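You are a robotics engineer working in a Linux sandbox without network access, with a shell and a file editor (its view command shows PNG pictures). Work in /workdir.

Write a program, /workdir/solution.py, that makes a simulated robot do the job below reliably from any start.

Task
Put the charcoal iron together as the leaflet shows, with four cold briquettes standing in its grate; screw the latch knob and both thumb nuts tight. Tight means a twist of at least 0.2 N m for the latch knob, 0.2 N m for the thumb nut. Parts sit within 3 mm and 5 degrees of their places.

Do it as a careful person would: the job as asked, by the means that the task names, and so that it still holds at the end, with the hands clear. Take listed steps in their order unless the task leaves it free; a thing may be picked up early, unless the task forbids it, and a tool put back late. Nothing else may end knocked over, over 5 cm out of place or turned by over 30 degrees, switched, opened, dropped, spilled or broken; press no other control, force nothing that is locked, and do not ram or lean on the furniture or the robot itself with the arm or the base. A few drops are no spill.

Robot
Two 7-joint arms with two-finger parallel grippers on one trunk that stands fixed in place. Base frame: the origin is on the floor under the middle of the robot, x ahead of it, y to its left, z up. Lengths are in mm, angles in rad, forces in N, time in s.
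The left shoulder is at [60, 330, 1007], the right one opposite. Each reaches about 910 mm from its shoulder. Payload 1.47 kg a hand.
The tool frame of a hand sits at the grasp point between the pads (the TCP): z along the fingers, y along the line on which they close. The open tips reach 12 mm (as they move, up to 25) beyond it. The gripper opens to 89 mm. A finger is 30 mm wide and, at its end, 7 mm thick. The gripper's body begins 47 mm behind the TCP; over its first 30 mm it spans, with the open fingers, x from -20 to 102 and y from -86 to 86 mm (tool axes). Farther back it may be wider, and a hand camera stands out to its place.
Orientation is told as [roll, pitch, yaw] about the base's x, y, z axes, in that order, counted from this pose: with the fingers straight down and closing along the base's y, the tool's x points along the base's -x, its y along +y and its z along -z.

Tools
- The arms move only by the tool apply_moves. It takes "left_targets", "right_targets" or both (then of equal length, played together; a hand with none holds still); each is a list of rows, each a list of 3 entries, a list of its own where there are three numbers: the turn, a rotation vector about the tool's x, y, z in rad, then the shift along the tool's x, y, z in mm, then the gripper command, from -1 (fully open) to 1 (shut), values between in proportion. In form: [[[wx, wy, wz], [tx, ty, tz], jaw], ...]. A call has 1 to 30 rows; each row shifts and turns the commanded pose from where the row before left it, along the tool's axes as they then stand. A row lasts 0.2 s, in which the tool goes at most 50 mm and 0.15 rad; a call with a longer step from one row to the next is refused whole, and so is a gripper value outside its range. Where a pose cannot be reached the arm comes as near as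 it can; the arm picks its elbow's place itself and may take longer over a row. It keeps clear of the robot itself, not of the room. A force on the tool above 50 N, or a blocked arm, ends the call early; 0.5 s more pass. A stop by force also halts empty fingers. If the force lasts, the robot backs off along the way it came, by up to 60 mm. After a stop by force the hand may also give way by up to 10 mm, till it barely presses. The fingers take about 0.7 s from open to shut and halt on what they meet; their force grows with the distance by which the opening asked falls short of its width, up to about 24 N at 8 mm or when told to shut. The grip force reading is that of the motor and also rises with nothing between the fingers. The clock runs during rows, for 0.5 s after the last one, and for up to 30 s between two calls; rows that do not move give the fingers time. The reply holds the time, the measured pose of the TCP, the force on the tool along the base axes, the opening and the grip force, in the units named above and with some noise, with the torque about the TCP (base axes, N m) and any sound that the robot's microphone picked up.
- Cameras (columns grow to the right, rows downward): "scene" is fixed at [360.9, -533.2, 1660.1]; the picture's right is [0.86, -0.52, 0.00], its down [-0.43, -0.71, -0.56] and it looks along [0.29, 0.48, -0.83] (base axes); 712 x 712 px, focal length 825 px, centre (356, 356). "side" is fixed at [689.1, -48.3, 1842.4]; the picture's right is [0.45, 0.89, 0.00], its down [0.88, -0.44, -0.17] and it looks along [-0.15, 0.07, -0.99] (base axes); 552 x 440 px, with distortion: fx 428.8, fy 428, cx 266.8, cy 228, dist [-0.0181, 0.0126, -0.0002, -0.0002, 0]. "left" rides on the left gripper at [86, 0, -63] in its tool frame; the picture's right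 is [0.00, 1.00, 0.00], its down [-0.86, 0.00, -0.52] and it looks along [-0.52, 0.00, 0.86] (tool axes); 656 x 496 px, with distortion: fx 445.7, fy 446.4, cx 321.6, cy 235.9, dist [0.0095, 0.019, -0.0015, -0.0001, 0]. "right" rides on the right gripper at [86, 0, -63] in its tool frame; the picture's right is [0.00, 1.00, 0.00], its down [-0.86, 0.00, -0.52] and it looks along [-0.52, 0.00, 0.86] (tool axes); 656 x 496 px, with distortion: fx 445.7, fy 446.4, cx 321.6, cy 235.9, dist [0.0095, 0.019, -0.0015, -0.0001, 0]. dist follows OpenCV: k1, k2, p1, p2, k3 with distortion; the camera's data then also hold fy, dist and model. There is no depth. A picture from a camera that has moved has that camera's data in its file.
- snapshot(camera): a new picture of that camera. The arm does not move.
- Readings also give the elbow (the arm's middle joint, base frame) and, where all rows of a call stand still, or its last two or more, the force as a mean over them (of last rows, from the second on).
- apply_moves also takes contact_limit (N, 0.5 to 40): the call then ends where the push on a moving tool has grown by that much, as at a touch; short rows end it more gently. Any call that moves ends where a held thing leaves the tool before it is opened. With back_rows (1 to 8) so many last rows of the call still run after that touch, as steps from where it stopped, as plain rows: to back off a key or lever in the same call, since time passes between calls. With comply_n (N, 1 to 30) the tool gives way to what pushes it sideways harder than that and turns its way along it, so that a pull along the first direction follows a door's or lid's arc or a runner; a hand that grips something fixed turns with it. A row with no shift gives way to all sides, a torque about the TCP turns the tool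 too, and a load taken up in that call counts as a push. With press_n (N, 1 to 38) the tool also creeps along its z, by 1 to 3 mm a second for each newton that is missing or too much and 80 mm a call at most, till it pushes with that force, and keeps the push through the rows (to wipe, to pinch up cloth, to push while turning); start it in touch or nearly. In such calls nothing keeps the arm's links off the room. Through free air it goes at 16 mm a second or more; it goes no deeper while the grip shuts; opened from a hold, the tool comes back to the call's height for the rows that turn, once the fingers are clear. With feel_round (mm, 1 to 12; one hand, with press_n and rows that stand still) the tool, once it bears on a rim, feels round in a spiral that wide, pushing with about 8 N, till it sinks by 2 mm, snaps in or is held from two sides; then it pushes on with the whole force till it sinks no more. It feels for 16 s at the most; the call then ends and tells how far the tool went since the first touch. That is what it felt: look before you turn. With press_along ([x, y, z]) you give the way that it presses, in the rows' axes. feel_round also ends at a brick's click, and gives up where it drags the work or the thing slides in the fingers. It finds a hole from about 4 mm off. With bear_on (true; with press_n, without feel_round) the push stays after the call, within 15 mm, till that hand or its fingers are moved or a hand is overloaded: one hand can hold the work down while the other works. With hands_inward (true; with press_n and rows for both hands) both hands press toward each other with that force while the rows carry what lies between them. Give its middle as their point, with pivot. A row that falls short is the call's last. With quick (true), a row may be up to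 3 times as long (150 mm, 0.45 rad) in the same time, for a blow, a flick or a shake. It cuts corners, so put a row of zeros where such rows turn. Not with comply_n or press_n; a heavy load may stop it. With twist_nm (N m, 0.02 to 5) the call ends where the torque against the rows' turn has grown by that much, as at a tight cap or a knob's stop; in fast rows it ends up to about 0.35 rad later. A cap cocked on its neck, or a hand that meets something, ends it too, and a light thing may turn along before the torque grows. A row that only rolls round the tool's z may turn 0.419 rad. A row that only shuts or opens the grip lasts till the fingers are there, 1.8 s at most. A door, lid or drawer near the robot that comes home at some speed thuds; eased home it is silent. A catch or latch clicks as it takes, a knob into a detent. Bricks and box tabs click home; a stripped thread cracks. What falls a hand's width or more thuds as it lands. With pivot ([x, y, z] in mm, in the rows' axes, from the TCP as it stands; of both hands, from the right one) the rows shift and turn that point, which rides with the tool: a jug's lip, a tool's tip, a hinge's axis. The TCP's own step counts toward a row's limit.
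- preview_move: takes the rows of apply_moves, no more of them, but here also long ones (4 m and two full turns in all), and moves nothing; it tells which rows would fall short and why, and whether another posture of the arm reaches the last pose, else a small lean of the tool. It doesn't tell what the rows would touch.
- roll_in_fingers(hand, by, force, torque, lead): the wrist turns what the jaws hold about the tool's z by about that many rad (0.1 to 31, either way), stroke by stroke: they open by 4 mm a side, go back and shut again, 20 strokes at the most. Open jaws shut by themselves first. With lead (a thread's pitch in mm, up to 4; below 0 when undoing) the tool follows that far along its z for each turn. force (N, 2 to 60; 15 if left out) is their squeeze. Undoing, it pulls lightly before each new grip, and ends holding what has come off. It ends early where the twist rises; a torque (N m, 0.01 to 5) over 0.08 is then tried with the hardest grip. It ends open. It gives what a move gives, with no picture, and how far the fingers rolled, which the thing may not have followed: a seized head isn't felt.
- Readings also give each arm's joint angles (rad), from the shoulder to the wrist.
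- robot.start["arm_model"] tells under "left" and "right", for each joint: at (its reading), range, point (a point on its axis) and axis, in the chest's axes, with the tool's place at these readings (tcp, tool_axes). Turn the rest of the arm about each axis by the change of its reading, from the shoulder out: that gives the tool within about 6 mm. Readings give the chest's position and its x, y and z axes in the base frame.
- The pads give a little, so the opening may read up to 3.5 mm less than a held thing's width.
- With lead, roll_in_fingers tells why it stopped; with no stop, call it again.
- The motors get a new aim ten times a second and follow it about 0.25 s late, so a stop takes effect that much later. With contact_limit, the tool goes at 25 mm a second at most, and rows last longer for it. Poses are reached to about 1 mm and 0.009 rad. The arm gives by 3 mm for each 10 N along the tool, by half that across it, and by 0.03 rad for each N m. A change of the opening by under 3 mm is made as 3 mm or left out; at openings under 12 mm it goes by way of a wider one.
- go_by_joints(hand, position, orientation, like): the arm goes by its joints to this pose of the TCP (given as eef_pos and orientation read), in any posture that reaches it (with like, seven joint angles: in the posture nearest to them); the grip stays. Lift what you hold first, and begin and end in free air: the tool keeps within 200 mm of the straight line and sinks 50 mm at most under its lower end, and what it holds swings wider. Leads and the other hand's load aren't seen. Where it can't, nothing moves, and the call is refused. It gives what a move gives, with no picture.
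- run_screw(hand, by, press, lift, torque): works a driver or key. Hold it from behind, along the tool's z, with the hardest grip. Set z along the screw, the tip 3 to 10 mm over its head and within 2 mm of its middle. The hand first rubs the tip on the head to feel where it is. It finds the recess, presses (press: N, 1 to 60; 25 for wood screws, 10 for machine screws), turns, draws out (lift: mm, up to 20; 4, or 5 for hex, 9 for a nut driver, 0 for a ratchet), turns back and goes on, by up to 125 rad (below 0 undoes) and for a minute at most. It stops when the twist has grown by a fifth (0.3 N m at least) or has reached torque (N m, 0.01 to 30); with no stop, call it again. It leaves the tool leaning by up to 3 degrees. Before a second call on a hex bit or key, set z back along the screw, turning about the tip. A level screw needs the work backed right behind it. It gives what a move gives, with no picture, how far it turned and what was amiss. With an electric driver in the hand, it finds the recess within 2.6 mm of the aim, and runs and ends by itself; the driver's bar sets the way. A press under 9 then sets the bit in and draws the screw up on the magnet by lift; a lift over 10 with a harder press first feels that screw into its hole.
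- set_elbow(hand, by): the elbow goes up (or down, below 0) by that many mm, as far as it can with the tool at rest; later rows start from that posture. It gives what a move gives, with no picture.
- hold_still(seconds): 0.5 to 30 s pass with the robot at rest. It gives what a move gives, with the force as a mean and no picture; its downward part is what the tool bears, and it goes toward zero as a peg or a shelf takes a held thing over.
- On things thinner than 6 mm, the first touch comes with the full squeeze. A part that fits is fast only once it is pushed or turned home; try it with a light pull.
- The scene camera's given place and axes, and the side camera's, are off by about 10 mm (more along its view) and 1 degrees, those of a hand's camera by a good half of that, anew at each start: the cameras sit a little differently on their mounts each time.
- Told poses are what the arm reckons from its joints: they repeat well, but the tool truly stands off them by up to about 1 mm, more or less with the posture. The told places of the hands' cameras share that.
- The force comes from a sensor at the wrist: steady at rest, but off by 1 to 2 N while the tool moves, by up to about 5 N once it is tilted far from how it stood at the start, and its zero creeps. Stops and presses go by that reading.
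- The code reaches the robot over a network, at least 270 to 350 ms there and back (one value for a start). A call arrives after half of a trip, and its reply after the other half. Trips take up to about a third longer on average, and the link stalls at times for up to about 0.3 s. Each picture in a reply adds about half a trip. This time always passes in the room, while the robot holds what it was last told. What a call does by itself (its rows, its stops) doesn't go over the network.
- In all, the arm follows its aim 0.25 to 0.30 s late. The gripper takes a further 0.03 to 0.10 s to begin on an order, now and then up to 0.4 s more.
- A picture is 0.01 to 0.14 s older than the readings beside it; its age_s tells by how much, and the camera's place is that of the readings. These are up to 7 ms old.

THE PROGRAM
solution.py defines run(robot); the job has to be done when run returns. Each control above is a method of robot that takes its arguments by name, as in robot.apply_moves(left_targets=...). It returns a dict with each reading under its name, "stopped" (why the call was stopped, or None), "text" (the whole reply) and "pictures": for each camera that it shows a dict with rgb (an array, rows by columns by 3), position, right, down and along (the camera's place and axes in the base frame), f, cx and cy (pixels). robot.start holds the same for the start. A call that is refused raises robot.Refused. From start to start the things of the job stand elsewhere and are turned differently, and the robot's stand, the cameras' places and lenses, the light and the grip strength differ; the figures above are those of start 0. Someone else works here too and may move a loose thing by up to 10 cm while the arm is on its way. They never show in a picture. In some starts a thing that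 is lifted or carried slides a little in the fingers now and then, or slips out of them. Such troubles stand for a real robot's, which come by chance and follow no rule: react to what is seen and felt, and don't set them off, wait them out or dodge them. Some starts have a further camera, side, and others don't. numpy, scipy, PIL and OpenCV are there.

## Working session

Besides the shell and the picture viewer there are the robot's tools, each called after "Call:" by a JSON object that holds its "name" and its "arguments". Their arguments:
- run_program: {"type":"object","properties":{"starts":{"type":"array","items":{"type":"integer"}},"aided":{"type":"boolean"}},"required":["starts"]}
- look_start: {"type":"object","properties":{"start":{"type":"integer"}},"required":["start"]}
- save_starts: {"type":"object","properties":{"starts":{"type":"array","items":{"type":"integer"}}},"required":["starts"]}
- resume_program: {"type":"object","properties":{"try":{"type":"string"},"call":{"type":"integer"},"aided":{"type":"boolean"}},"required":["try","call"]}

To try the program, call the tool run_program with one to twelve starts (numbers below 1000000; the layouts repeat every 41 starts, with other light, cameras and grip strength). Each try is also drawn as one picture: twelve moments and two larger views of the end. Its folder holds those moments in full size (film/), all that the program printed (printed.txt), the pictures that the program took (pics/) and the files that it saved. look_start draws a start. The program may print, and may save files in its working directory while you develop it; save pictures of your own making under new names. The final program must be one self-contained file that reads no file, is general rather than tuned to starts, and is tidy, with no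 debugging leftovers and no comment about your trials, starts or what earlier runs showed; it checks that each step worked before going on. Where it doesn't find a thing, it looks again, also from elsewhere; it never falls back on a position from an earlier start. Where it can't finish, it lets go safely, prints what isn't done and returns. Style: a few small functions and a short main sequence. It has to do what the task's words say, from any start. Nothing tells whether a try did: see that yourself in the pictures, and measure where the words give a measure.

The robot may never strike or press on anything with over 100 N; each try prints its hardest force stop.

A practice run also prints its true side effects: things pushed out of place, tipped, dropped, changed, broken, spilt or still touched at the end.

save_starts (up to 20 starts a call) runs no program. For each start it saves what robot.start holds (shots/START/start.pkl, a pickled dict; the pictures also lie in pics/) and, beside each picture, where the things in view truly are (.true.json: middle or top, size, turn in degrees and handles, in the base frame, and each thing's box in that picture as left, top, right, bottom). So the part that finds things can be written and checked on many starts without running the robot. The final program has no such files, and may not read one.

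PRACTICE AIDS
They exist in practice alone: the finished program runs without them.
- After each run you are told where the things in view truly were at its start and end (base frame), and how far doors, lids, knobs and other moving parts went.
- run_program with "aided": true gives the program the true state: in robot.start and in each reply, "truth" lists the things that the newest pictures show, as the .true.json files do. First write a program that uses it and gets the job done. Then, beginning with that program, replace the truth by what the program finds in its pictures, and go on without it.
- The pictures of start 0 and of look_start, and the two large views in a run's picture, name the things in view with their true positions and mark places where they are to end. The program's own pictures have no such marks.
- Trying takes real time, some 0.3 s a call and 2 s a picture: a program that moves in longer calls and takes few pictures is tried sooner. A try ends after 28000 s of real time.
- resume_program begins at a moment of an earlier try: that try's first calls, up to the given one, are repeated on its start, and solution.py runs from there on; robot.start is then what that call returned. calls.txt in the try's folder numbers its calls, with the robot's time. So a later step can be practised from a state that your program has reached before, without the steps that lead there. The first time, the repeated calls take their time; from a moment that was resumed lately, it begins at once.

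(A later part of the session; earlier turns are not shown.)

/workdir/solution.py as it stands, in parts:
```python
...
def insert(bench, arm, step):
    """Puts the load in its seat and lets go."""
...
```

Call:
{"name": "run_program", "arguments": {"starts": [31,32,33,34,35,36,37,38,39,40], "aided": false}}

```text
start 31: the program ran to its end; ended at 1457 s after 682 calls; force stops 0; side effects: none; picture: runs/043_start31/film.png
truly, at the start (base frame, mm): fire grate middle [339.0, 317.0, 775.0], turned -127.0 degrees; charcoal briquette middle [276.0, 166.0, 760.0], turned 164.0 degrees; charcoal briquette middle [538.0, 329.0, 772.0], turned -126.0 degrees; charcoal briquette middle [516.0, 166.0, 772.0], turned 127.0 degrees; charcoal briquette middle [579.0, 65.0, 772.0], turned 119.0 degrees; iron lid middle [335.0, -348.0, 801.0], turned 104.0 degrees; heat shield middle [505.0, -340.0, 762.0], turned -90.0 degrees; handle pillar middle [287.0, -138.0, 762.0], turned -105.0 degrees; handle pillar middle [572.0, 175.0, 774.0], turned -172.0 degrees; wooden handle middle [580.0, -340.0, 763.0], turned -90.0 degrees; latch knob middle [301.0, -94.0, 766.0], turned -149.0 degrees; thumb nut middle [284.0, -4.0, 747.0], turned 159.0 degrees; thumb nut middle [643.0, -72.0, 747.0], turned 101.0 degrees; charcoal iron middle [465.0, -48.0, 794.0], turned -90.0 degrees; iron parts board middle [460.0, -50.0, 752.0], turned -90.0 degrees; iron leaflet middle [784.0, -55.0, 873.0], turned -94.0 degrees
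truly, at the end (base frame, mm): fire grate middle [465.0, -31.0, 787.0], turned -90.0 degrees; charcoal briquette middle [465.0, 8.0, 792.0], turned 45.0 degrees; charcoal briquette middle [466.0, 44.0, 792.0], turned -37.0 degrees; charcoal briquette middle [465.0, -100.0, 792.0], turned -8.0 degrees; charcoal briquette middle [465.0, -63.0, 792.0], turned -75.0 degrees; iron lid middle [464.0, -49.0, 871.0], turned -90.0 degrees; heat shield middle [464.0, -19.0, 839.0], turned 90.0 degrees; handle pillar middle [465.0, 46.0, 863.0], turned -106.0 degrees; handle pillar middle [465.0, -84.0, 863.0], turned 159.0 degrees; wooden handle middle [465.0, -19.0, 897.0], turned 90.0 degrees; latch knob middle [465.0, -138.0, 843.0], turned -156.0 degrees; thumb nut middle [464.0, -84.0, 915.0], turned -83.0 degrees; thumb nut middle [465.0, 46.0, 915.0], turned -155.0 degrees
The iron is put together.

start 32: the program ran to its end; ended at 1702 s after 801 calls; force stops 0; side effects: none; picture: runs/043_start32/film.png
truly, at the start (base frame, mm): fire grate middle [398.0, 414.0, 775.0], turned 96.0 degrees; charcoal briquette middle [529.0, 450.0, 772.0], turned -30.0 degrees; charcoal briquette middle [636.0, 143.0, 772.0], turned -125.0 degrees; charcoal briquette middle [580.0, 274.0, 772.0], turned 56.0 degrees; charcoal briquette middle [403.0, 102.0, 772.0], turned -179.0 degrees; iron lid middle [435.0, -245.0, 801.0], turned -90.0 degrees; heat shield middle [555.0, -240.0, 762.0], turned -90.0 degrees; handle pillar middle [376.0, -42.0, 774.0], turned 49.0 degrees; handle pillar middle [618.0, -83.0, 774.0], turned -73.0 degrees; wooden handle middle [630.0, -240.0, 763.0], turned -90.0 degrees; latch knob middle [479.0, 216.0, 766.0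], turned 158.0 degrees; thumb nut middle [685.0, -36.0, 747.0], turned 131.0 degrees; thumb nut middle [326.0, 242.0, 747.0], turned -114.0 degrees; charcoal iron middle [515.0, 52.0, 794.0], turned -90.0 degrees; iron parts board middle [510.0, 50.0, 752.0], turned -90.0 degrees; iron leaflet middle [827.0, 40.0, 873.0], turned -89.0 degrees
truly, at the end (base frame, mm): fire grate middle [515.0, 69.0, 787.0], turned -90.0 degrees; charcoal briquette middle [515.0, 0.0, 792.0], turned 115.0 degrees; charcoal briquette middle [515.0, 36.0, 792.0], turned 37.0 degrees; charcoal briquette middle [516.0, 107.0, 792.0], turned 59.0 degrees; iron lid middle [514.0, 52.0, 871.0], turned -90.0 degrees; heat shield middle [514.0, 82.0, 839.0], turned 90.0 degrees; handle pillar middle [514.0, 147.0, 863.0], turned -176.0 degrees; handle pillar middle [514.0, 17.0, 863.0], turned -74.0 degrees; wooden handle middle [514.0, 81.0, 897.0], turned -90.0 degrees; latch knob middle [515.0, -38.0, 843.0], turned -136.0 degrees; thumb nut middle [514.0, 17.0, 915.0], turned -139.0 degrees; thumb nut middle [514.0, 147.0, 915.0], turned 105.0 degrees
Setback: the lid slipped out.
The iron is put together.

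start 33: the program ran to its end; ended at 1436 s after 672 calls; force stops 0; side effects: none; picture: runs/043_start33/film.png
truly, at the start (base frame, mm): fire grate middle [492.0, 298.0, 775.0], turned -67.0 degrees; charcoal briquette middle [693.0, 457.0, 760.0], turned -141.0 degrees; charcoal briquette middle [791.0, 178.0, 760.0], turned -106.0 degrees; charcoal briquette middle [653.0, 373.0, 772.0], turned 119.0 degrees; charcoal briquette middle [740.0, 315.0, 772.0], turned 83.0 degrees; iron lid middle [469.0, -334.0, 801.0], turned -96.0 degrees; heat shield middle [655.0, -290.0, 762.0], turned -90.0 degrees; handle pillar middle [423.0, -3.0, 750.0], turned 84.0 degrees; handle pillar middle [620.0, 177.0, 774.0], turned -153.0 degrees; wooden handle middle [743.0, -156.0, 763.0], turned -78.0 degrees; latch knob middle [833.0, -18.0, 753.0], turned 154.0 degrees; thumb nut middle [556.0, -161.0, 759.0], turned -156.0 degrees; thumb nut middle [493.0, -161.0, 759.0], turned -64.0 degrees; charcoal iron middle [615.0, 2.0, 794.0], turned -90.0 degrees; iron parts board middle [610.0, 0.0, 752.0], turned -90.0 degrees
truly, at the end (base frame, mm): fire grate middle [615.0, 20.0, 787.0], turned -90.0 degrees; charcoal briquette middle [616.0, 59.0, 792.0], turned -66.0 degrees; charcoal briquette middle [616.0, -50.0, 792.0], turned 179.0 degrees; charcoal briquette middle [615.0, -13.0, 792.0], turned -154.0 degrees; charcoal briquette middle [615.0, 95.0, 792.0], turned 176.0 degrees; iron lid middle [615.0, 1.0, 871.0], turned -90.0 degrees; heat shield middle [616.0, 32.0, 839.0], turned 90.0 degrees; handle pillar middle [615.0, -33.0, 863.0], turned -77.0 degrees; handle pillar middle [616.0, 97.0, 863.0], turned 177.0 degrees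; wooden handle middle [616.0, 32.0, 897.0], turned -90.0 degrees; latch knob middle [614.0, -88.0, 843.0], turned 96.0 degrees; thumb nut middle [615.0, -33.0, 915.0], turned 83.0 degrees; thumb nut middle [615.0, 97.0, 915.0], turned -65.0 degrees
The iron is put together.

start 34: the program ran to its end; ended at 1623 s after 767 calls; force stops 0; side effects: none; picture: runs/043_start34/film.png
truly, at the start (base frame, mm): fire grate middle [436.0, 369.0, 772.0], turned -124.0 degrees; charcoal briquette middle [567.0, 293.0, 772.0], turned -1.0 degrees; charcoal briquette middle [218.0, 233.0, 754.0], turned -94.0 degrees; charcoal briquette middle [520.0, -134.0, 772.0], turned -50.0 degrees; charcoal briquette middle [522.0, 72.0, 772.0], turned -9.0 degrees; iron lid middle [332.0, -406.0, 801.0], turned 94.0 degrees; heat shield middle [455.0, -390.0, 762.0], turned -90.0 degrees; handle pillar middle [230.0, -178.0, 762.0], turned 133.0 degrees; handle pillar middle [220.0, -293.0, 762.0], turned -73.0 degrees; wooden handle middle [543.0, -393.0, 763.0], turned -109.0 degrees; latch knob middle [318.0, -160.0, 766.0], turned -160.0 degrees; thumb nut middle [239.0, 165.0, 750.0], turned -36.0 degrees; thumb nut middle [520.0, -46.0, 759.0], turned -137.0 degrees; charcoal iron middle [415.0, -98.0, 794.0], turned -90.0 degrees; iron parts board middle [410.0, -100.0, 752.0], turned -90.0 degrees; iron leaflet middle [739.0, -104.0, 873.0], turned -91.0 degrees
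truly, at the end (base frame, mm): fire grate middle [415.0, -81.0, 787.0], turned -90.0 degrees; charcoal briquette middle [414.0, -151.0, 792.0], turned -105.0 degrees; charcoal briquette middle [415.0, -43.0, 792.0], turned 82.0 degrees; iron lid middle [415.0, -100.0, 871.0], turned -90.0 degrees; heat shield middle [414.0, -70.0, 839.0], turned 90.0 degrees; handle pillar middle [414.0, -5.0, 863.0], turned -93.0 degrees; handle pillar middle [415.0, -134.0, 863.0], turned -53.0 degrees; wooden handle middle [415.0, -69.0, 897.0], turned 90.0 degrees; latch knob middle [415.0, -188.0, 843.0], turned -56.0 degrees; thumb nut middle [415.0, -134.0, 915.0], turned 154.0 degrees; thumb nut middle [415.0, -4.0, 915.0], turned -13.0 degrees
Setback: the right arm was refused a move: it found no way there; nothing moved.
Setback: the nut is upside down.
The iron is put together.

start 35: the program ran to its end; ended at 1458 s after 701 calls; force stops 0; side effects: none; picture: runs/043_start35/film.png
truly, at the start (base frame, mm): fire grate middle [565.0, 197.0, 775.0], turned 55.0 degrees; charcoal briquette middle [462.0, 46.0, 772.0], turned 33.0 degrees; charcoal briquette middle [383.0, 151.0, 760.0], turned -118.0 degrees; charcoal briquette middle [360.0, 100.0, 754.0], turned -87.0 degrees; charcoal briquette middle [694.0, 14.0, 772.0], turned 45.0 degrees; iron lid middle [479.0, -431.0, 801.0], turned -94.0 degrees; heat shield middle [605.0, -390.0, 762.0], turned -90.0 degrees; handle pillar middle [700.0, -66.0, 774.0], turned 85.0 degrees; handle pillar middle [697.0, 92.0, 774.0], turned 19.0 degrees; wooden handle middle [680.0, -390.0, 763.0], turned -90.0 degrees; latch knob middle [405.0, -41.0, 766.0], turned -85.0 degrees; thumb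 nut middle [445.0, -172.0, 759.0], turned -163.0 degrees; thumb nut middle [706.0, -232.0, 759.0], turned -129.0 degrees; charcoal iron middle [565.0, -98.0, 794.0], turned -90.0 degrees; iron parts board middle [560.0, -100.0, 752.0], turned -90.0 degrees
truly, at the end (base frame, mm): fire grate middle [565.0, -80.0, 787.0], turned -90.0 degrees; charcoal briquette middle [566.0, -41.0, 792.0], turned 17.0 degrees; charcoal briquette middle [565.0, -150.0, 792.0], turned -105.0 degrees; charcoal briquette middle [566.0, -112.0, 792.0], turned 77.0 degrees; iron lid middle [566.0, -99.0, 871.0], turned -90.0 degrees; heat shield middle [566.0, -69.0, 839.0], turned 90.0 degrees; handle pillar middle [566.0, -133.0, 863.0], turned -31.0 degrees; handle pillar middle [566.0, -4.0, 863.0], turned 108.0 degrees; wooden handle middle [566.0, -69.0, 897.0], turned 90.0 degrees; latch knob middle [565.0, -188.0, 843.0], turned -6.0 degrees; thumb nut middle [566.0, -4.0, 915.0], turned 90.0 degrees; thumb nut middle [566.0, -134.0, 915.0], turned -22.0 degrees
Setback: the grate is not where it was.
The iron is put together.

start 36: the program ran to its end; ended at 1532 s after 732 calls; force stops 0; side effects: none; picture: runs/043_start36/film.png
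truly, at the start (base frame, mm): fire grate middle [554.0, 308.0, 775.0], turned 167.0 degrees; charcoal briquette middle [457.0, 65.0, 772.0], turned -78.0 degrees; charcoal briquette middle [562.0, 21.0, 772.0], turned 37.0 degrees; charcoal briquette middle [597.0, 75.0, 772.0], turned -65.0 degrees; charcoal briquette middle [586.0, -27.0, 772.0], turned -174.0 degrees; iron lid middle [348.0, -394.0, 801.0], turned -120.0 degrees; heat shield middle [505.0, -390.0, 762.0], turned -90.0 degrees; handle pillar middle [307.0, 103.0, 774.0], turned 25.0 degrees; handle pillar middle [357.0, 81.0, 774.0], turned 104.0 degrees; wooden handle middle [580.0, -390.0, 763.0], turned -90.0 degrees; latch knob middle [631.0, -315.0, 758.0], turned 30.0 degrees; thumb nut middle [485.0, 182.0, 759.0], turned 47.0 degrees; thumb nut middle [503.0, -266.0, 759.0], turned -125.0 degrees; charcoal iron middle [465.0, -98.0, 794.0], turned -90.0 degrees; iron parts board middle [460.0, -100.0, 752.0], turned -90.0 degrees; iron leaflet middle [792.0, -99.0, 873.0], turned -89.0 degrees
truly, at the end (base frame, mm): fire grate middle [465.0, -80.0, 787.0], turned -90.0 degrees; charcoal briquette middle [465.0, -42.0, 792.0], turned -98.0 degrees; charcoal briquette middle [464.0, -114.0, 792.0], turned -54.0 degrees; iron lid middle [464.0, -99.0, 871.0], turned -90.0 degrees; heat shield middle [464.0, -70.0, 839.0], turned 90.0 degrees; handle pillar middle [464.0, -134.0, 863.0], turned 159.0 degrees; handle pillar middle [464.0, -4.0, 863.0], turned -166.0 degrees; wooden handle middle [464.0, -70.0, 897.0], turned 90.0 degrees; latch knob middle [465.0, -188.0, 843.0], turned -59.0 degrees; thumb nut middle [464.0, -4.0, 915.0], turned 136.0 degrees; thumb nut middle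 [464.0, -134.0, 915.0], turned -120.0 degrees
Setback: the grate is not where it was.
Setback: the grate slipped out.
The iron is put together.

start 37: the program ran to its end; ended at 1537 s after 734 calls; force stops 0; side effects: none; picture: runs/043_start37/film.png
truly, at the start (base frame, mm): fire grate middle [518.0, 325.0, 775.0], turned -179.0 degrees; charcoal briquette middle [471.0, 152.0, 772.0], turned 44.0 degrees; charcoal briquette middle [800.0, 103.0, 754.0], turned -89.0 degrees; charcoal briquette middle [557.0, 161.0, 772.0], turned -175.0 degrees; charcoal briquette middle [719.0, 257.0, 772.0], turned 75.0 degrees; iron lid middle [535.0, -295.0, 801.0], turned -90.0 degrees; heat shield middle [655.0, -290.0, 762.0], turned -90.0 degrees; handle pillar middle [735.0, 48.0, 774.0], turned -57.0 degrees; handle pillar middle [602.0, 169.0, 774.0], turned -64.0 degrees; wooden handle middle [730.0, -264.0, 763.0], turned 91.0 degrees; latch knob middle [761.0, -11.0, 766.0], turned 24.0 degrees; thumb nut middle [420.0, 166.0, 747.0], turned -90.0 degrees; thumb nut middle [440.0, -91.0, 750.0], turned 139.0 degrees; charcoal iron middle [615.0, 2.0, 794.0], turned -90.0 degrees; iron parts board middle [610.0, 0.0, 752.0], turned -90.0 degrees
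truly, at the end (base frame, mm): fire grate middle [616.0, 19.0, 787.0], turned -90.0 degrees; charcoal briquette middle [615.0, 58.0, 792.0], turned 40.0 degrees; charcoal briquette middle [616.0, -51.0, 792.0], turned -70.0 degrees; charcoal briquette middle [617.0, -14.0, 792.0], turned 127.0 degrees; charcoal briquette middle [615.0, 94.0, 792.0], turned -74.0 degrees; iron lid middle [615.0, 1.0, 871.0], turned -90.0 degrees; heat shield middle [615.0, 31.0, 839.0], turned 90.0 degrees; handle pillar middle [615.0, -34.0, 863.0], turned -56.0 degrees; handle pillar middle [616.0, 96.0, 863.0], turned -91.0 degrees; wooden handle middle [615.0, 31.0, 897.0], turned -90.0 degrees; latch knob middle [614.0, -88.0, 843.0], turned -91.0 degrees; thumb nut middle [615.0, 96.0, 915.0], turned 4.0 degrees; thumb nut middle [615.0, -34.0, 915.0], turned -90.0 degrees
The iron is put together.

start 38: the program ran to its end; ended at 1442 s after 671 calls; force stops 0; side effects: none; picture: runs/043_start38/film.png
truly, at the start (base frame, mm): fire grate middle [500.0, 362.0, 775.0], turned -143.0 degrees; charcoal briquette middle [687.0, 460.0, 760.0], turned 77.0 degrees; charcoal briquette middle [696.0, 368.0, 772.0], turned 8.0 degrees; charcoal briquette middle [422.0, 200.0, 760.0], turned -142.0 degrees; charcoal briquette middle [479.0, 231.0, 772.0], turned -170.0 degrees; iron lid middle [500.0, -362.0, 801.0], turned -96.0 degrees; heat shield middle [655.0, -290.0, 762.0], turned -90.0 degrees; handle pillar middle [426.0, -83.0, 750.0], turned 96.0 degrees; handle pillar middle [599.0, 210.0, 774.0], turned 141.0 degrees; wooden handle middle [730.0, -290.0, 763.0], turned -90.0 degrees; latch knob middle [721.0, -142.0, 766.0], turned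 170.0 degrees; thumb nut middle [422.0, -173.0, 747.0], turned -169.0 degrees; thumb nut middle [490.0, -130.0, 759.0], turned -17.0 degrees; iron parts board middle [610.0, 0.0, 752.0], turned -90.0 degrees; charcoal iron middle [615.0, 2.0, 794.0], turned -90.0 degrees; teal t-shirt middle [889.0, -358.0, 769.0], its own corners (two of the hem, then the upper outer ends) [[944.0, -342.0, 741.0], [931.0, -405.0, 741.0], [897.0, -458.0, 742.0], [844.0, -342.0, 741.0]], the middle of its top edge [894.0, -412.0, 767.0], 21% lying open
truly, at the end (base frame, mm): fire grate middle [616.0, 20.0, 787.0], turned -90.0 degrees; charcoal briquette middle [616.0, 58.0, 792.0], turned 156.0 degrees; charcoal briquette middle [616.0, -14.0, 792.0], turned -22.0 degrees; charcoal briquette middle [616.0, 95.0, 792.0], turned 80.0 degrees; charcoal briquette middle [616.0, -51.0, 792.0], turned 45.0 degrees; iron lid middle [614.0, 1.0, 871.0], turned -90.0 degrees; heat shield middle [615.0, 31.0, 839.0], turned -90.0 degrees; handle pillar middle [615.0, -34.0, 863.0], turned -15.0 degrees; handle pillar middle [615.0, 96.0, 863.0], turned 25.0 degrees; wooden handle middle [615.0, 31.0, 897.0], turned -90.0 degrees; latch knob middle [615.0, -88.0, 843.0], turned -96.0 degrees; thumb nut middle [614.0, -34.0, 915.0], turned -153.0 degrees; thumb nut middle [614.0, 96.0, 915.0], turned -122.0 degrees
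The iron is put together.

start 39: the program ran to its end; ended at 1438 s after 681 calls; force stops 0; side effects: none; picture: runs/043_start39/film.png
truly, at the start (base frame, mm): fire grate middle [472.0, 160.0, 775.0], turned 117.0 degrees; charcoal briquette middle [786.0, 124.0, 760.0], turned -79.0 degrees; charcoal briquette middle [757.0, 21.0, 772.0], turned 18.0 degrees; charcoal briquette middle [755.0, 248.0, 772.0], turned 80.0 degrees; charcoal briquette middle [635.0, 198.0, 772.0], turned -5.0 degrees; iron lid middle [535.0, -395.0, 801.0], turned -90.0 degrees; heat shield middle [655.0, -390.0, 762.0], turned -90.0 degrees; handle pillar middle [717.0, -95.0, 774.0], turned 6.0 degrees; handle pillar middle [793.0, -160.0, 750.0], turned -90.0 degrees; wooden handle middle [730.0, -390.0, 763.0], turned -90.0 degrees; latch knob middle [414.0, -104.0, 754.0], turned 171.0 degrees; thumb nut middle [439.0, -334.0, 750.0], turned -139.0 degrees; thumb nut middle [696.0, -268.0, 759.0], turned -127.0 degrees; charcoal iron middle [615.0, -98.0, 794.0], turned -90.0 degrees; iron parts board middle [610.0, -100.0, 752.0], turned -90.0 degrees
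truly, at the end (base frame, mm): fire grate middle [615.0, -81.0, 787.0], turned -90.0 degrees; charcoal briquette middle [616.0, -114.0, 792.0], turned -137.0 degrees; charcoal briquette middle [615.0, -151.0, 792.0], turned -44.0 degrees; charcoal briquette middle [616.0, -42.0, 792.0], turned -54.0 degrees; charcoal briquette middle [616.0, -7.0, 792.0], turned 95.0 degrees; iron lid middle [614.0, -99.0, 871.0], turned -90.0 degrees; heat shield middle [614.0, -69.0, 839.0], turned 90.0 degrees; handle pillar middle [615.0, -4.0, 863.0], turned 56.0 degrees; handle pillar middle [613.0, -134.0, 863.0], turned 90.0 degrees; wooden handle middle [614.0, -70.0, 897.0], turned 90.0 degrees; latch knob middle [614.0, -188.0, 843.0], turned -178.0 degrees; thumb nut middle [614.0, -134.0, 915.0], turned -30.0 degrees; thumb nut middle [614.0, -4.0, 915.0], turned -7.0 degrees
The iron is put together.

start 40: the program ran to its end; ended at 1455 s after 684 calls; force stops 0; side effects: none; picture: runs/043_start40/film.png
truly, at the start (base frame, mm): fire grate middle [567.0, 330.0, 775.0], turned 83.0 degrees; charcoal briquette middle [665.0, 457.0, 760.0], turned -167.0 degrees; charcoal briquette middle [605.0, 195.0, 772.0], turned -26.0 degrees; charcoal briquette middle [737.0, 405.0, 772.0], turned -8.0 degrees; charcoal briquette middle [729.0, -78.0, 772.0], turned -96.0 degrees; iron lid middle [504.0, -339.0, 801.0], turned 90.0 degrees; heat shield middle [655.0, -290.0, 762.0], turned -90.0 degrees; handle pillar middle [514.0, -172.0, 774.0], turned 72.0 degrees; handle pillar middle [708.0, 58.0, 774.0], turned -62.0 degrees; wooden handle middle [752.0, -339.0, 763.0], turned 74.0 degrees; latch knob middle [744.0, -155.0, 766.0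], turned 140.0 degrees; thumb nut middle [442.0, 290.0, 753.0], turned -67.0 degrees; thumb nut middle [765.0, -12.0, 759.0], turned 24.0 degrees; charcoal iron middle [615.0, 2.0, 794.0], turned -90.0 degrees; iron parts board middle [610.0, 0.0, 752.0], turned -90.0 degrees
truly, at the end (base frame, mm): fire grate middle [615.0, 20.0, 787.0], turned -90.0 degrees; charcoal briquette middle [614.0, 94.0, 792.0], turned 29.0 degrees; charcoal briquette middle [614.0, -13.0, 792.0], turned 75.0 degrees; charcoal briquette middle [614.0, 58.0, 792.0], turned -170.0 degrees; charcoal briquette middle [615.0, -50.0, 792.0], turned 161.0 degrees; iron lid middle [615.0, 1.0, 871.0], turned -90.0 degrees; heat shield middle [615.0, 31.0, 839.0], turned -90.0 degrees; handle pillar middle [615.0, 96.0, 863.0], turned -139.0 degrees; handle pillar middle [615.0, -34.0, 863.0], turned -93.0 degrees; wooden handle middle [615.0, 31.0, 897.0], turned 90.0 degrees; latch knob middle [614.0, -88.0, 843.0], turned -102.0 degrees; thumb nut middle [615.0, -34.0, 915.0], turned 135.0 degrees; thumb nut middle [615.0, 96.0, 915.0], turned 9.0 degrees
The iron is put together.
```

```bash
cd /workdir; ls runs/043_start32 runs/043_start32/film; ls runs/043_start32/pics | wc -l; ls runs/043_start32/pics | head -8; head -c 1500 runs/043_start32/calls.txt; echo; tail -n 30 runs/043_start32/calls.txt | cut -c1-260
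```

```text
runs/043_start32:
calls.txt
film
film.png
pics
printed.txt
solution.py

runs/043_start32/film:
00_0s.png
01_57s.png
02_95s.png
03_188s.png
04_265s.png
05_415s.png
06_572s.png
07_848s.png
08_995s.png
09_1223s.png
10_1431s.png
11_1702s.png
296
000_left.json
000_left.png
000_right.json
000_right.png
000_scene.json
000_scene.png
000_side.json
000_side.png
1 3.3 s go_by_joints
2 6.3 s go_by_joints
3 9.4 s go_by_joints
4 10.8 s hold_still
5 11.3 s snapshot
6 14.3 s go_by_joints
7 17.4 s go_by_joints
8 18.9 s hold_still
9 19.3 s snapshot
10 24.4 s go_by_joints
11 25.8 s hold_still
12 26.2 s snapshot
13 28.8 s go_by_joints
14 30.2 s hold_still
15 30.5 s snapshot
16 33.3 s go_by_joints
17 34.8 s hold_still
18 35.1 s snapshot
19 38.9 s go_by_joints
20 40.3 s hold_still
21 40.7 s snapshot
22 43.7 s go_by_joints
23 45.0 s hold_still
24 45.5 s snapshot
25 47.2 s go_by_joints
26 48.6 s hold_still
27 49.1 s snapshot
28 51.2 s go_by_joints
29 52.5 s hold_still
30 52.9 s snapshot
31 55.7 s go_by_joints
32 57.0 s hold_still
33 57.4 s snapshot
34 60.9 s go_by_joints
35 62.3 s hold_still
36 62.7 s snapshot
37 65.0 s go_by_joints
38 66.4 s hold_still
39 66.8 s snapshot
40 68.8 s go_by_joints
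41 70.2 s hold_still
42 70.6 s snapshot
43 73.4 s go_by_joints
44 75.7 s go_by_joints
45 77.1 s hold_still
46 77.5 s snapshot
47 80.7 s go_by_joints
48 82.4 s go_by_joints
49 83.8 s hold_still
50 84.2 s snapshot
51 86.8 s go_by_joints
52 88.2 s hold_still
53 88.7 s snapshot
54 90.6 s go_by_joints
55 92.0 s hold_still
56 92.3 s snapshot
57 95.2 s go_by_joints
58 96.6 s hold_still
59 97.0 s snapshot
60 99.8 s go_by_joints
61 101.3 s hold_still
62 101.7 s snapshot
63 103.5 s go_by_joints
64 104.9 s hold_still
65 105.5 s snapshot
66 107.7 s go_by_joints
67 109.1 s hold_still
68 109.5 s snapshot
69 112.2 s go_by_joints
70 113.6 s hold_still
71 114.0 s snapshot

772 1655.0 s apply_moves
773 1660.0 s apply_moves
774 1664.0 s apply_moves
775 1665.2 s apply_moves
776 1666.4 s apply_moves
777 1667.7 s apply_moves
778 1668.8 s apply_moves
779 1670.0 s apply_moves
780 1671.1 s apply_moves
781 1672.3 s apply_moves
782 1673.4 s apply_moves
783 1674.5 s apply_moves
784 1675.7 s apply_moves
785 1676.8 s apply_moves
786 1678.0 s apply_moves
787 1679.1 s apply_moves
788 1680.2 s apply_moves
789 1681.3 s apply_moves
790 1682.8 s apply_moves
791 1684.8 s apply_moves
792 1686.7 s apply_moves
793 1688.0 s go_by_joints
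794 1689.4 s hold_still
795 1689.8 s snapshot
796 1692.5 s go_by_joints
797 1694.9 s go_by_joints
798 1696.3 s hold_still
799 1696.7 s snapshot
800 1699.5 s go_by_joints
801 1701.9 s go_by_joints
```

View /workdir/runs/043_start32/film.png

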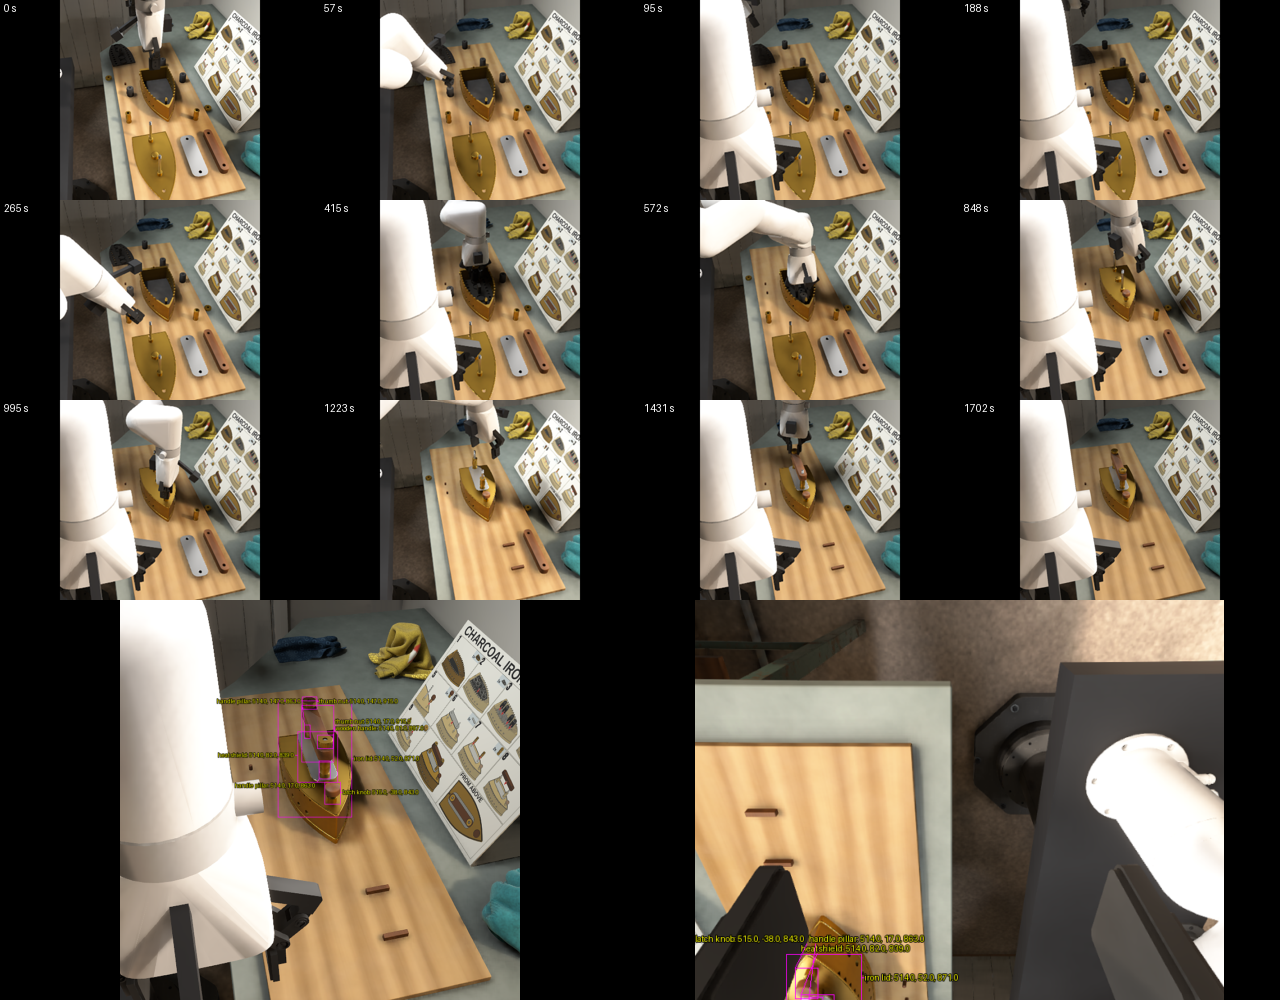

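```bash
cd /workdir; cat runs/043_start32/pics/005_*.json | head -c 900; echo; ls runs/043_start32/pics/*.png | sed -n '5,12p'; cat > dev/sheet.py <<'E'
import glob,json,sys,numpy as np,cv2
irons={31:(465,-48),32:(515,52),33:(615,2),34:(415,-98),35:(565,-98),36:(465,-98),37:(615,2),38:(615,2),39:(615,-98),40:(615,2)}
def load(s):
    out=[]
    for f in sorted(glob.glob(f'runs/043_start{s}/pics/*.png')):
        if 'scene' in f or 'side' in f: continue
        out.append((f,json.load(open(f[:-4]+'.json'))))
    return out
def proj(c,p):
    d=np.array(p,float)-c['position']; z=d@c['along']
    return np.array([d@c['right'],d@c['down']])/z*c['f']+(c['cx'],c['cy']),z
def crop(f,c,p,mm,size):
    px,z=proj(c,p); k=size/(mm*c['f']/z)
    M=np.array([[k,0,size/2-k*px[0]],[0,k,size/2-k*px[1]]])
    im=cv2.warpAffine(cv2.imread(f),M,(size,size),flags=cv2.INTER_CUBIC)
    return im
if __name__=='__main__':
    tiles=[]
    for s,(x,y) in irons.items():
        last=None
        for f,c in load(s):
            pts=[proj(c,(x,y+d,812)) for d in (-52,-16,56,92)]
            if all(z>80 and z<420 and 20<p[0]<636 and 10<p[1]<400 for p,z in pts):
                im=cv2.imread(f)
                v=[im[int(p[1])-4:int(p[1])+5,int(p[0])-4:int(p[0])+5].reshape(-1,3).mean(0) for p,z in pts]
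                cen=min(np.linalg.norm(p-(320,200)) for p,z in pts)
                if max(a[2]-a[0] for a in v)<30 and max(a.max() for a in v)<110 and cen<110: last=(f,c)
        t=crop(*last,(x,y+10,800),270,330)
        t=(255*(t/255)**0.6).astype(np.uint8)
        cv2.putText(t,f"{s} {last[0].split('/')[-1]}",(4,16),0,0.5,(0,0,255),2); tiles.append(t)
    cv2.imwrite('view/briq043.png',np.vstack([np.hstack(tiles[:5]),np.hstack(tiles[5:])]))
    tiles=[]
    for s,(x,y) in irons.items():
        f,c=load(s)[-1]
        t=crop(f,c,(x,y+30,915),200,330); cv2.putText(t,f"{s}",(4,16),0,0.5,(0,0,255),2); tiles.append(t)
    cv2.imwrite('view/nuts043.png',np.vstack([np.hstack(tiles[:5]),np.hstack(tiles[5:])]))
E
python dev/sheet.py
```

```text
runs/043_start32/pics/006_left.png
runs/043_start32/pics/011_right.png
runs/043_start32/pics/015_right.png
runs/043_start32/pics/019_right.png
runs/043_start32/pics/022_right.png
runs/043_start32/pics/026_right.png
runs/043_start32/pics/030_right.png
runs/043_start32/pics/033_right.pngcat: 'runs/043_start32/pics/005_*.json': No such file or directory
```

View /workdir/view/briq043.png

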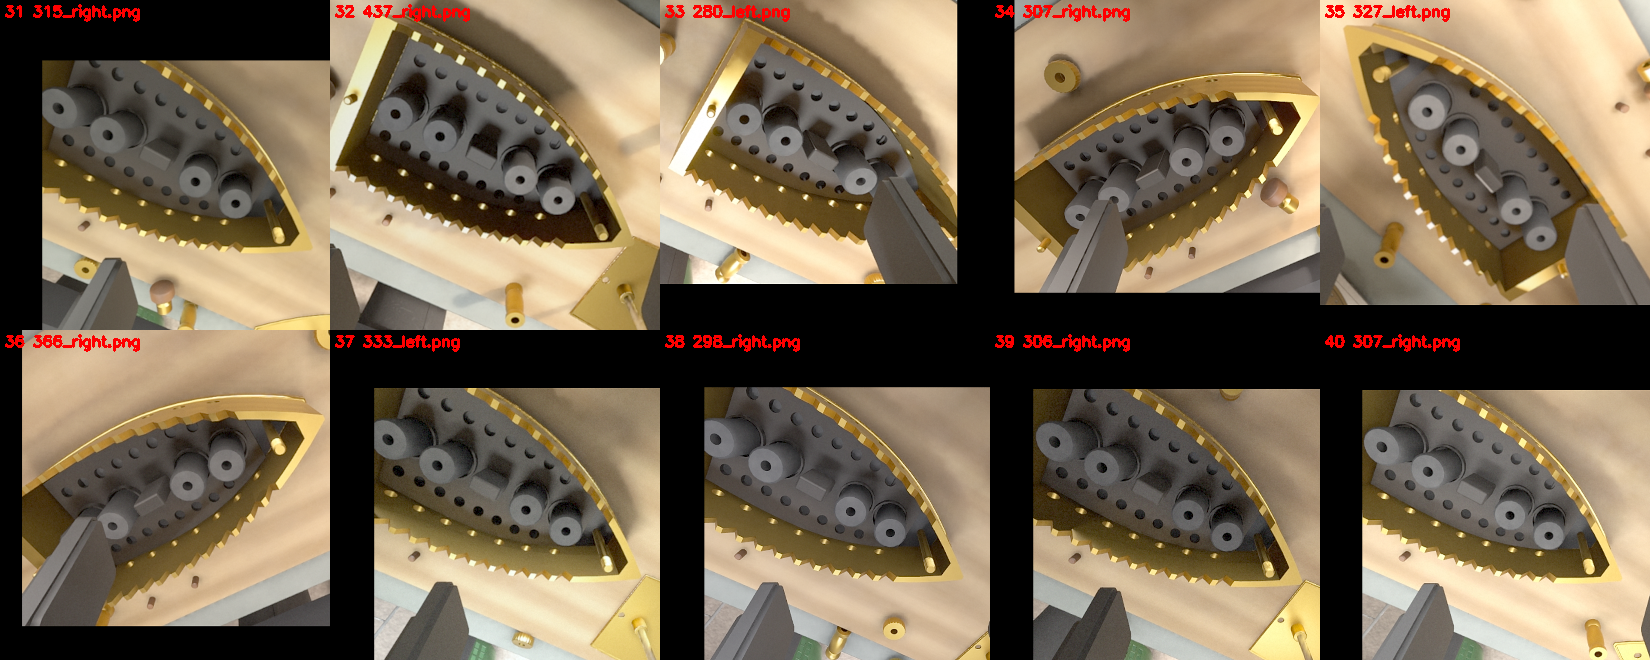

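View /workdir/view/nuts043.png

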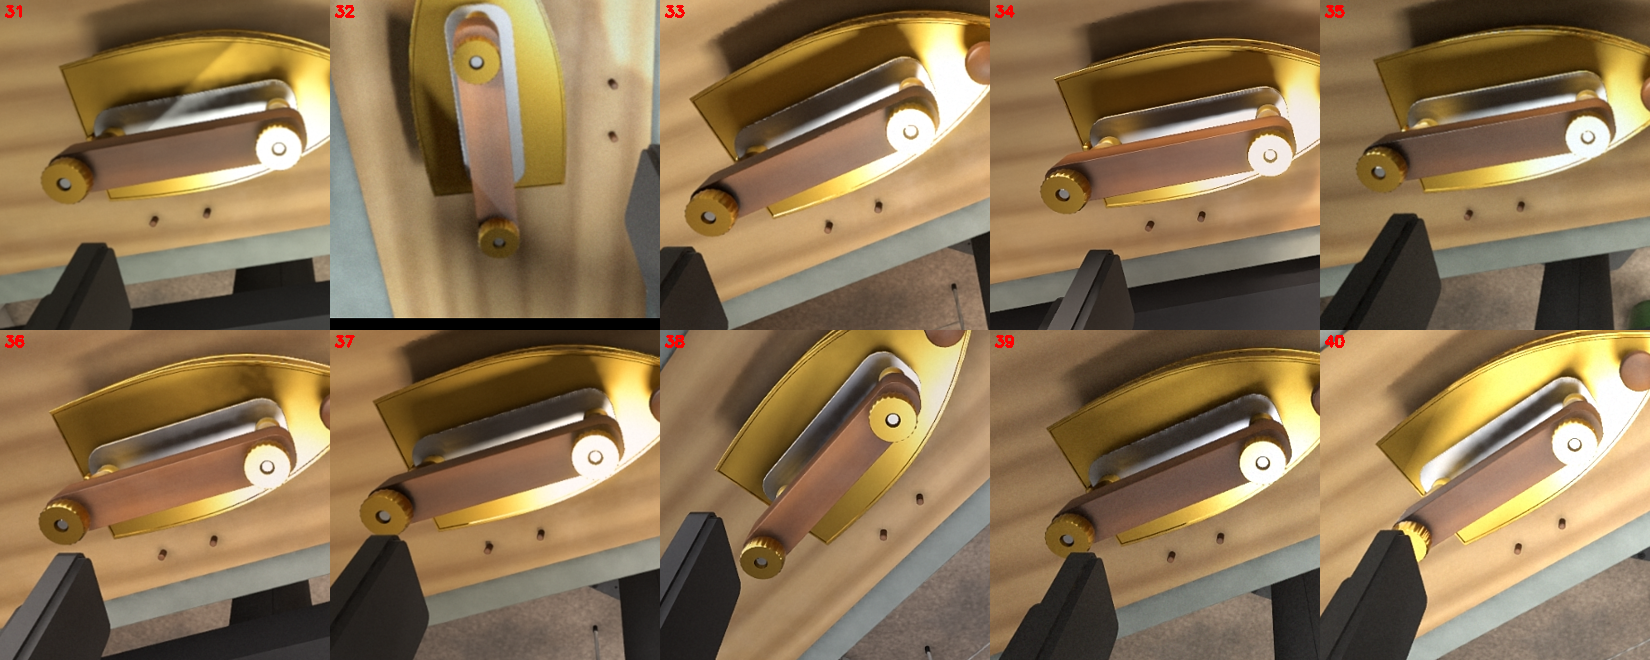

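```bash
cd /workdir; python - <<'E'
import sys; sys.path.insert(0,'dev')
from sheet import *
tiles=[]
L=load(36); i=[k for k,(f,c) in enumerate(L) if '366_' in f][0]
for f,c in L[i-3:i]:
    t=crop(f,c,(465,-88,800),270,400); t=(255*(t/255)**0.6).astype(np.uint8); cv2.putText(t,'36 '+f.split('/')[-1],(4,16),0,0.5,(0,0,255),2); tiles.append(t)
L=load(40); n=0
for f,c in L[::-1]:
    p,z=proj(c,(615,96,922))
    if 80<z<330 and np.linalg.norm(p-(320,200))<130 and n<3:
        t=crop(f,c,(615,96,915),90,400); cv2.putText(t,'40 '+f.split('/')[-1],(4,16),0,0.5,(0,0,255),2); tiles.append(t); n+=1
while len(tiles)<6: tiles.append(tiles[0]*0)
cv2.imwrite('view/rest043.png',np.vstack([np.hstack(tiles[:3]),np.hstack(tiles[3:])]))
E
cmp solution.py runs/043_start40/solution.py && echo "solution.py is the tested file"; grep -n "^TIGHT\|TIGHT,.*=\|, TIGHT.*=" solution.py; cat runs/043_start3[2456]/printed.txt
```

```text
solution.py is the tested file
1460:PITCH, TIGHT = 1.25, 0.2
Setback: the lid slipped out.
The iron is put together.
Setback: the right arm was refused a move: it found no way there; nothing moved.
Setback: the nut is upside down.
The iron is put together.
Setback: the grate is not where it was.
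The iron is put together.
Setback: the grate is not where it was.
Setback: the grate slipped out.
The iron is put together.
```

View /workdir/view/rest043.png

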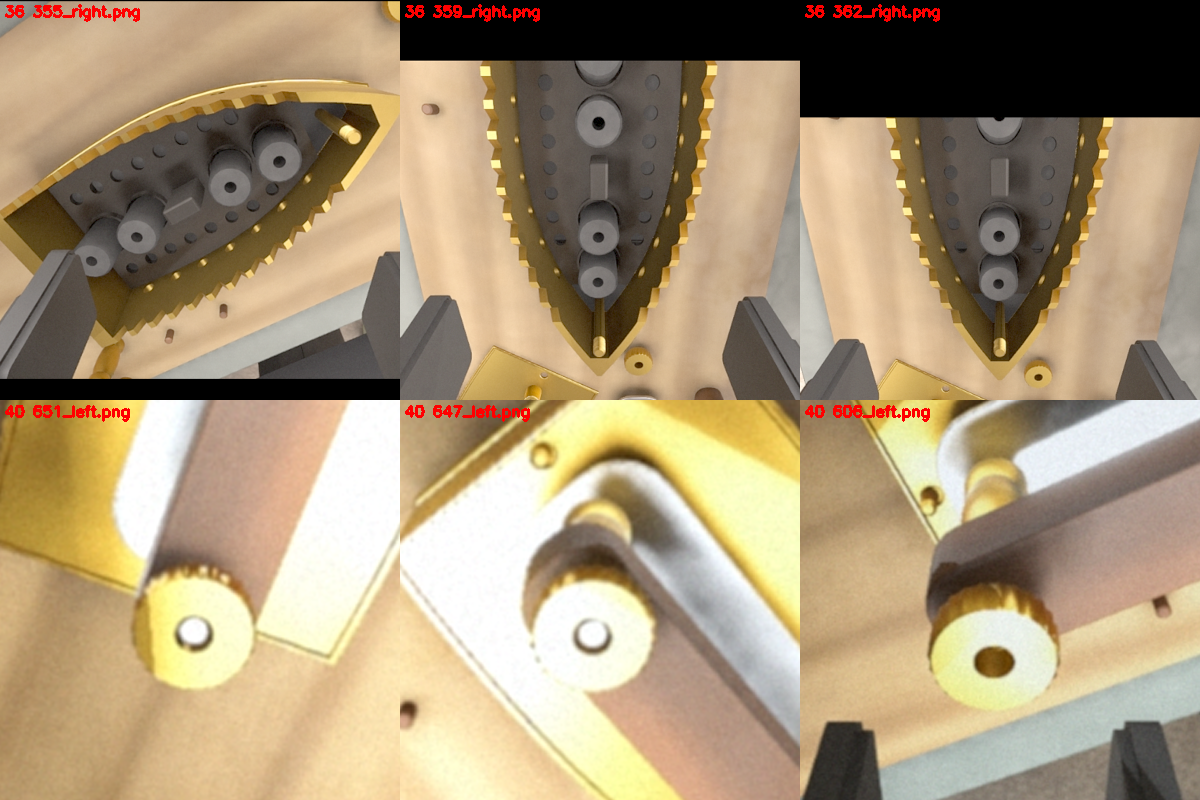

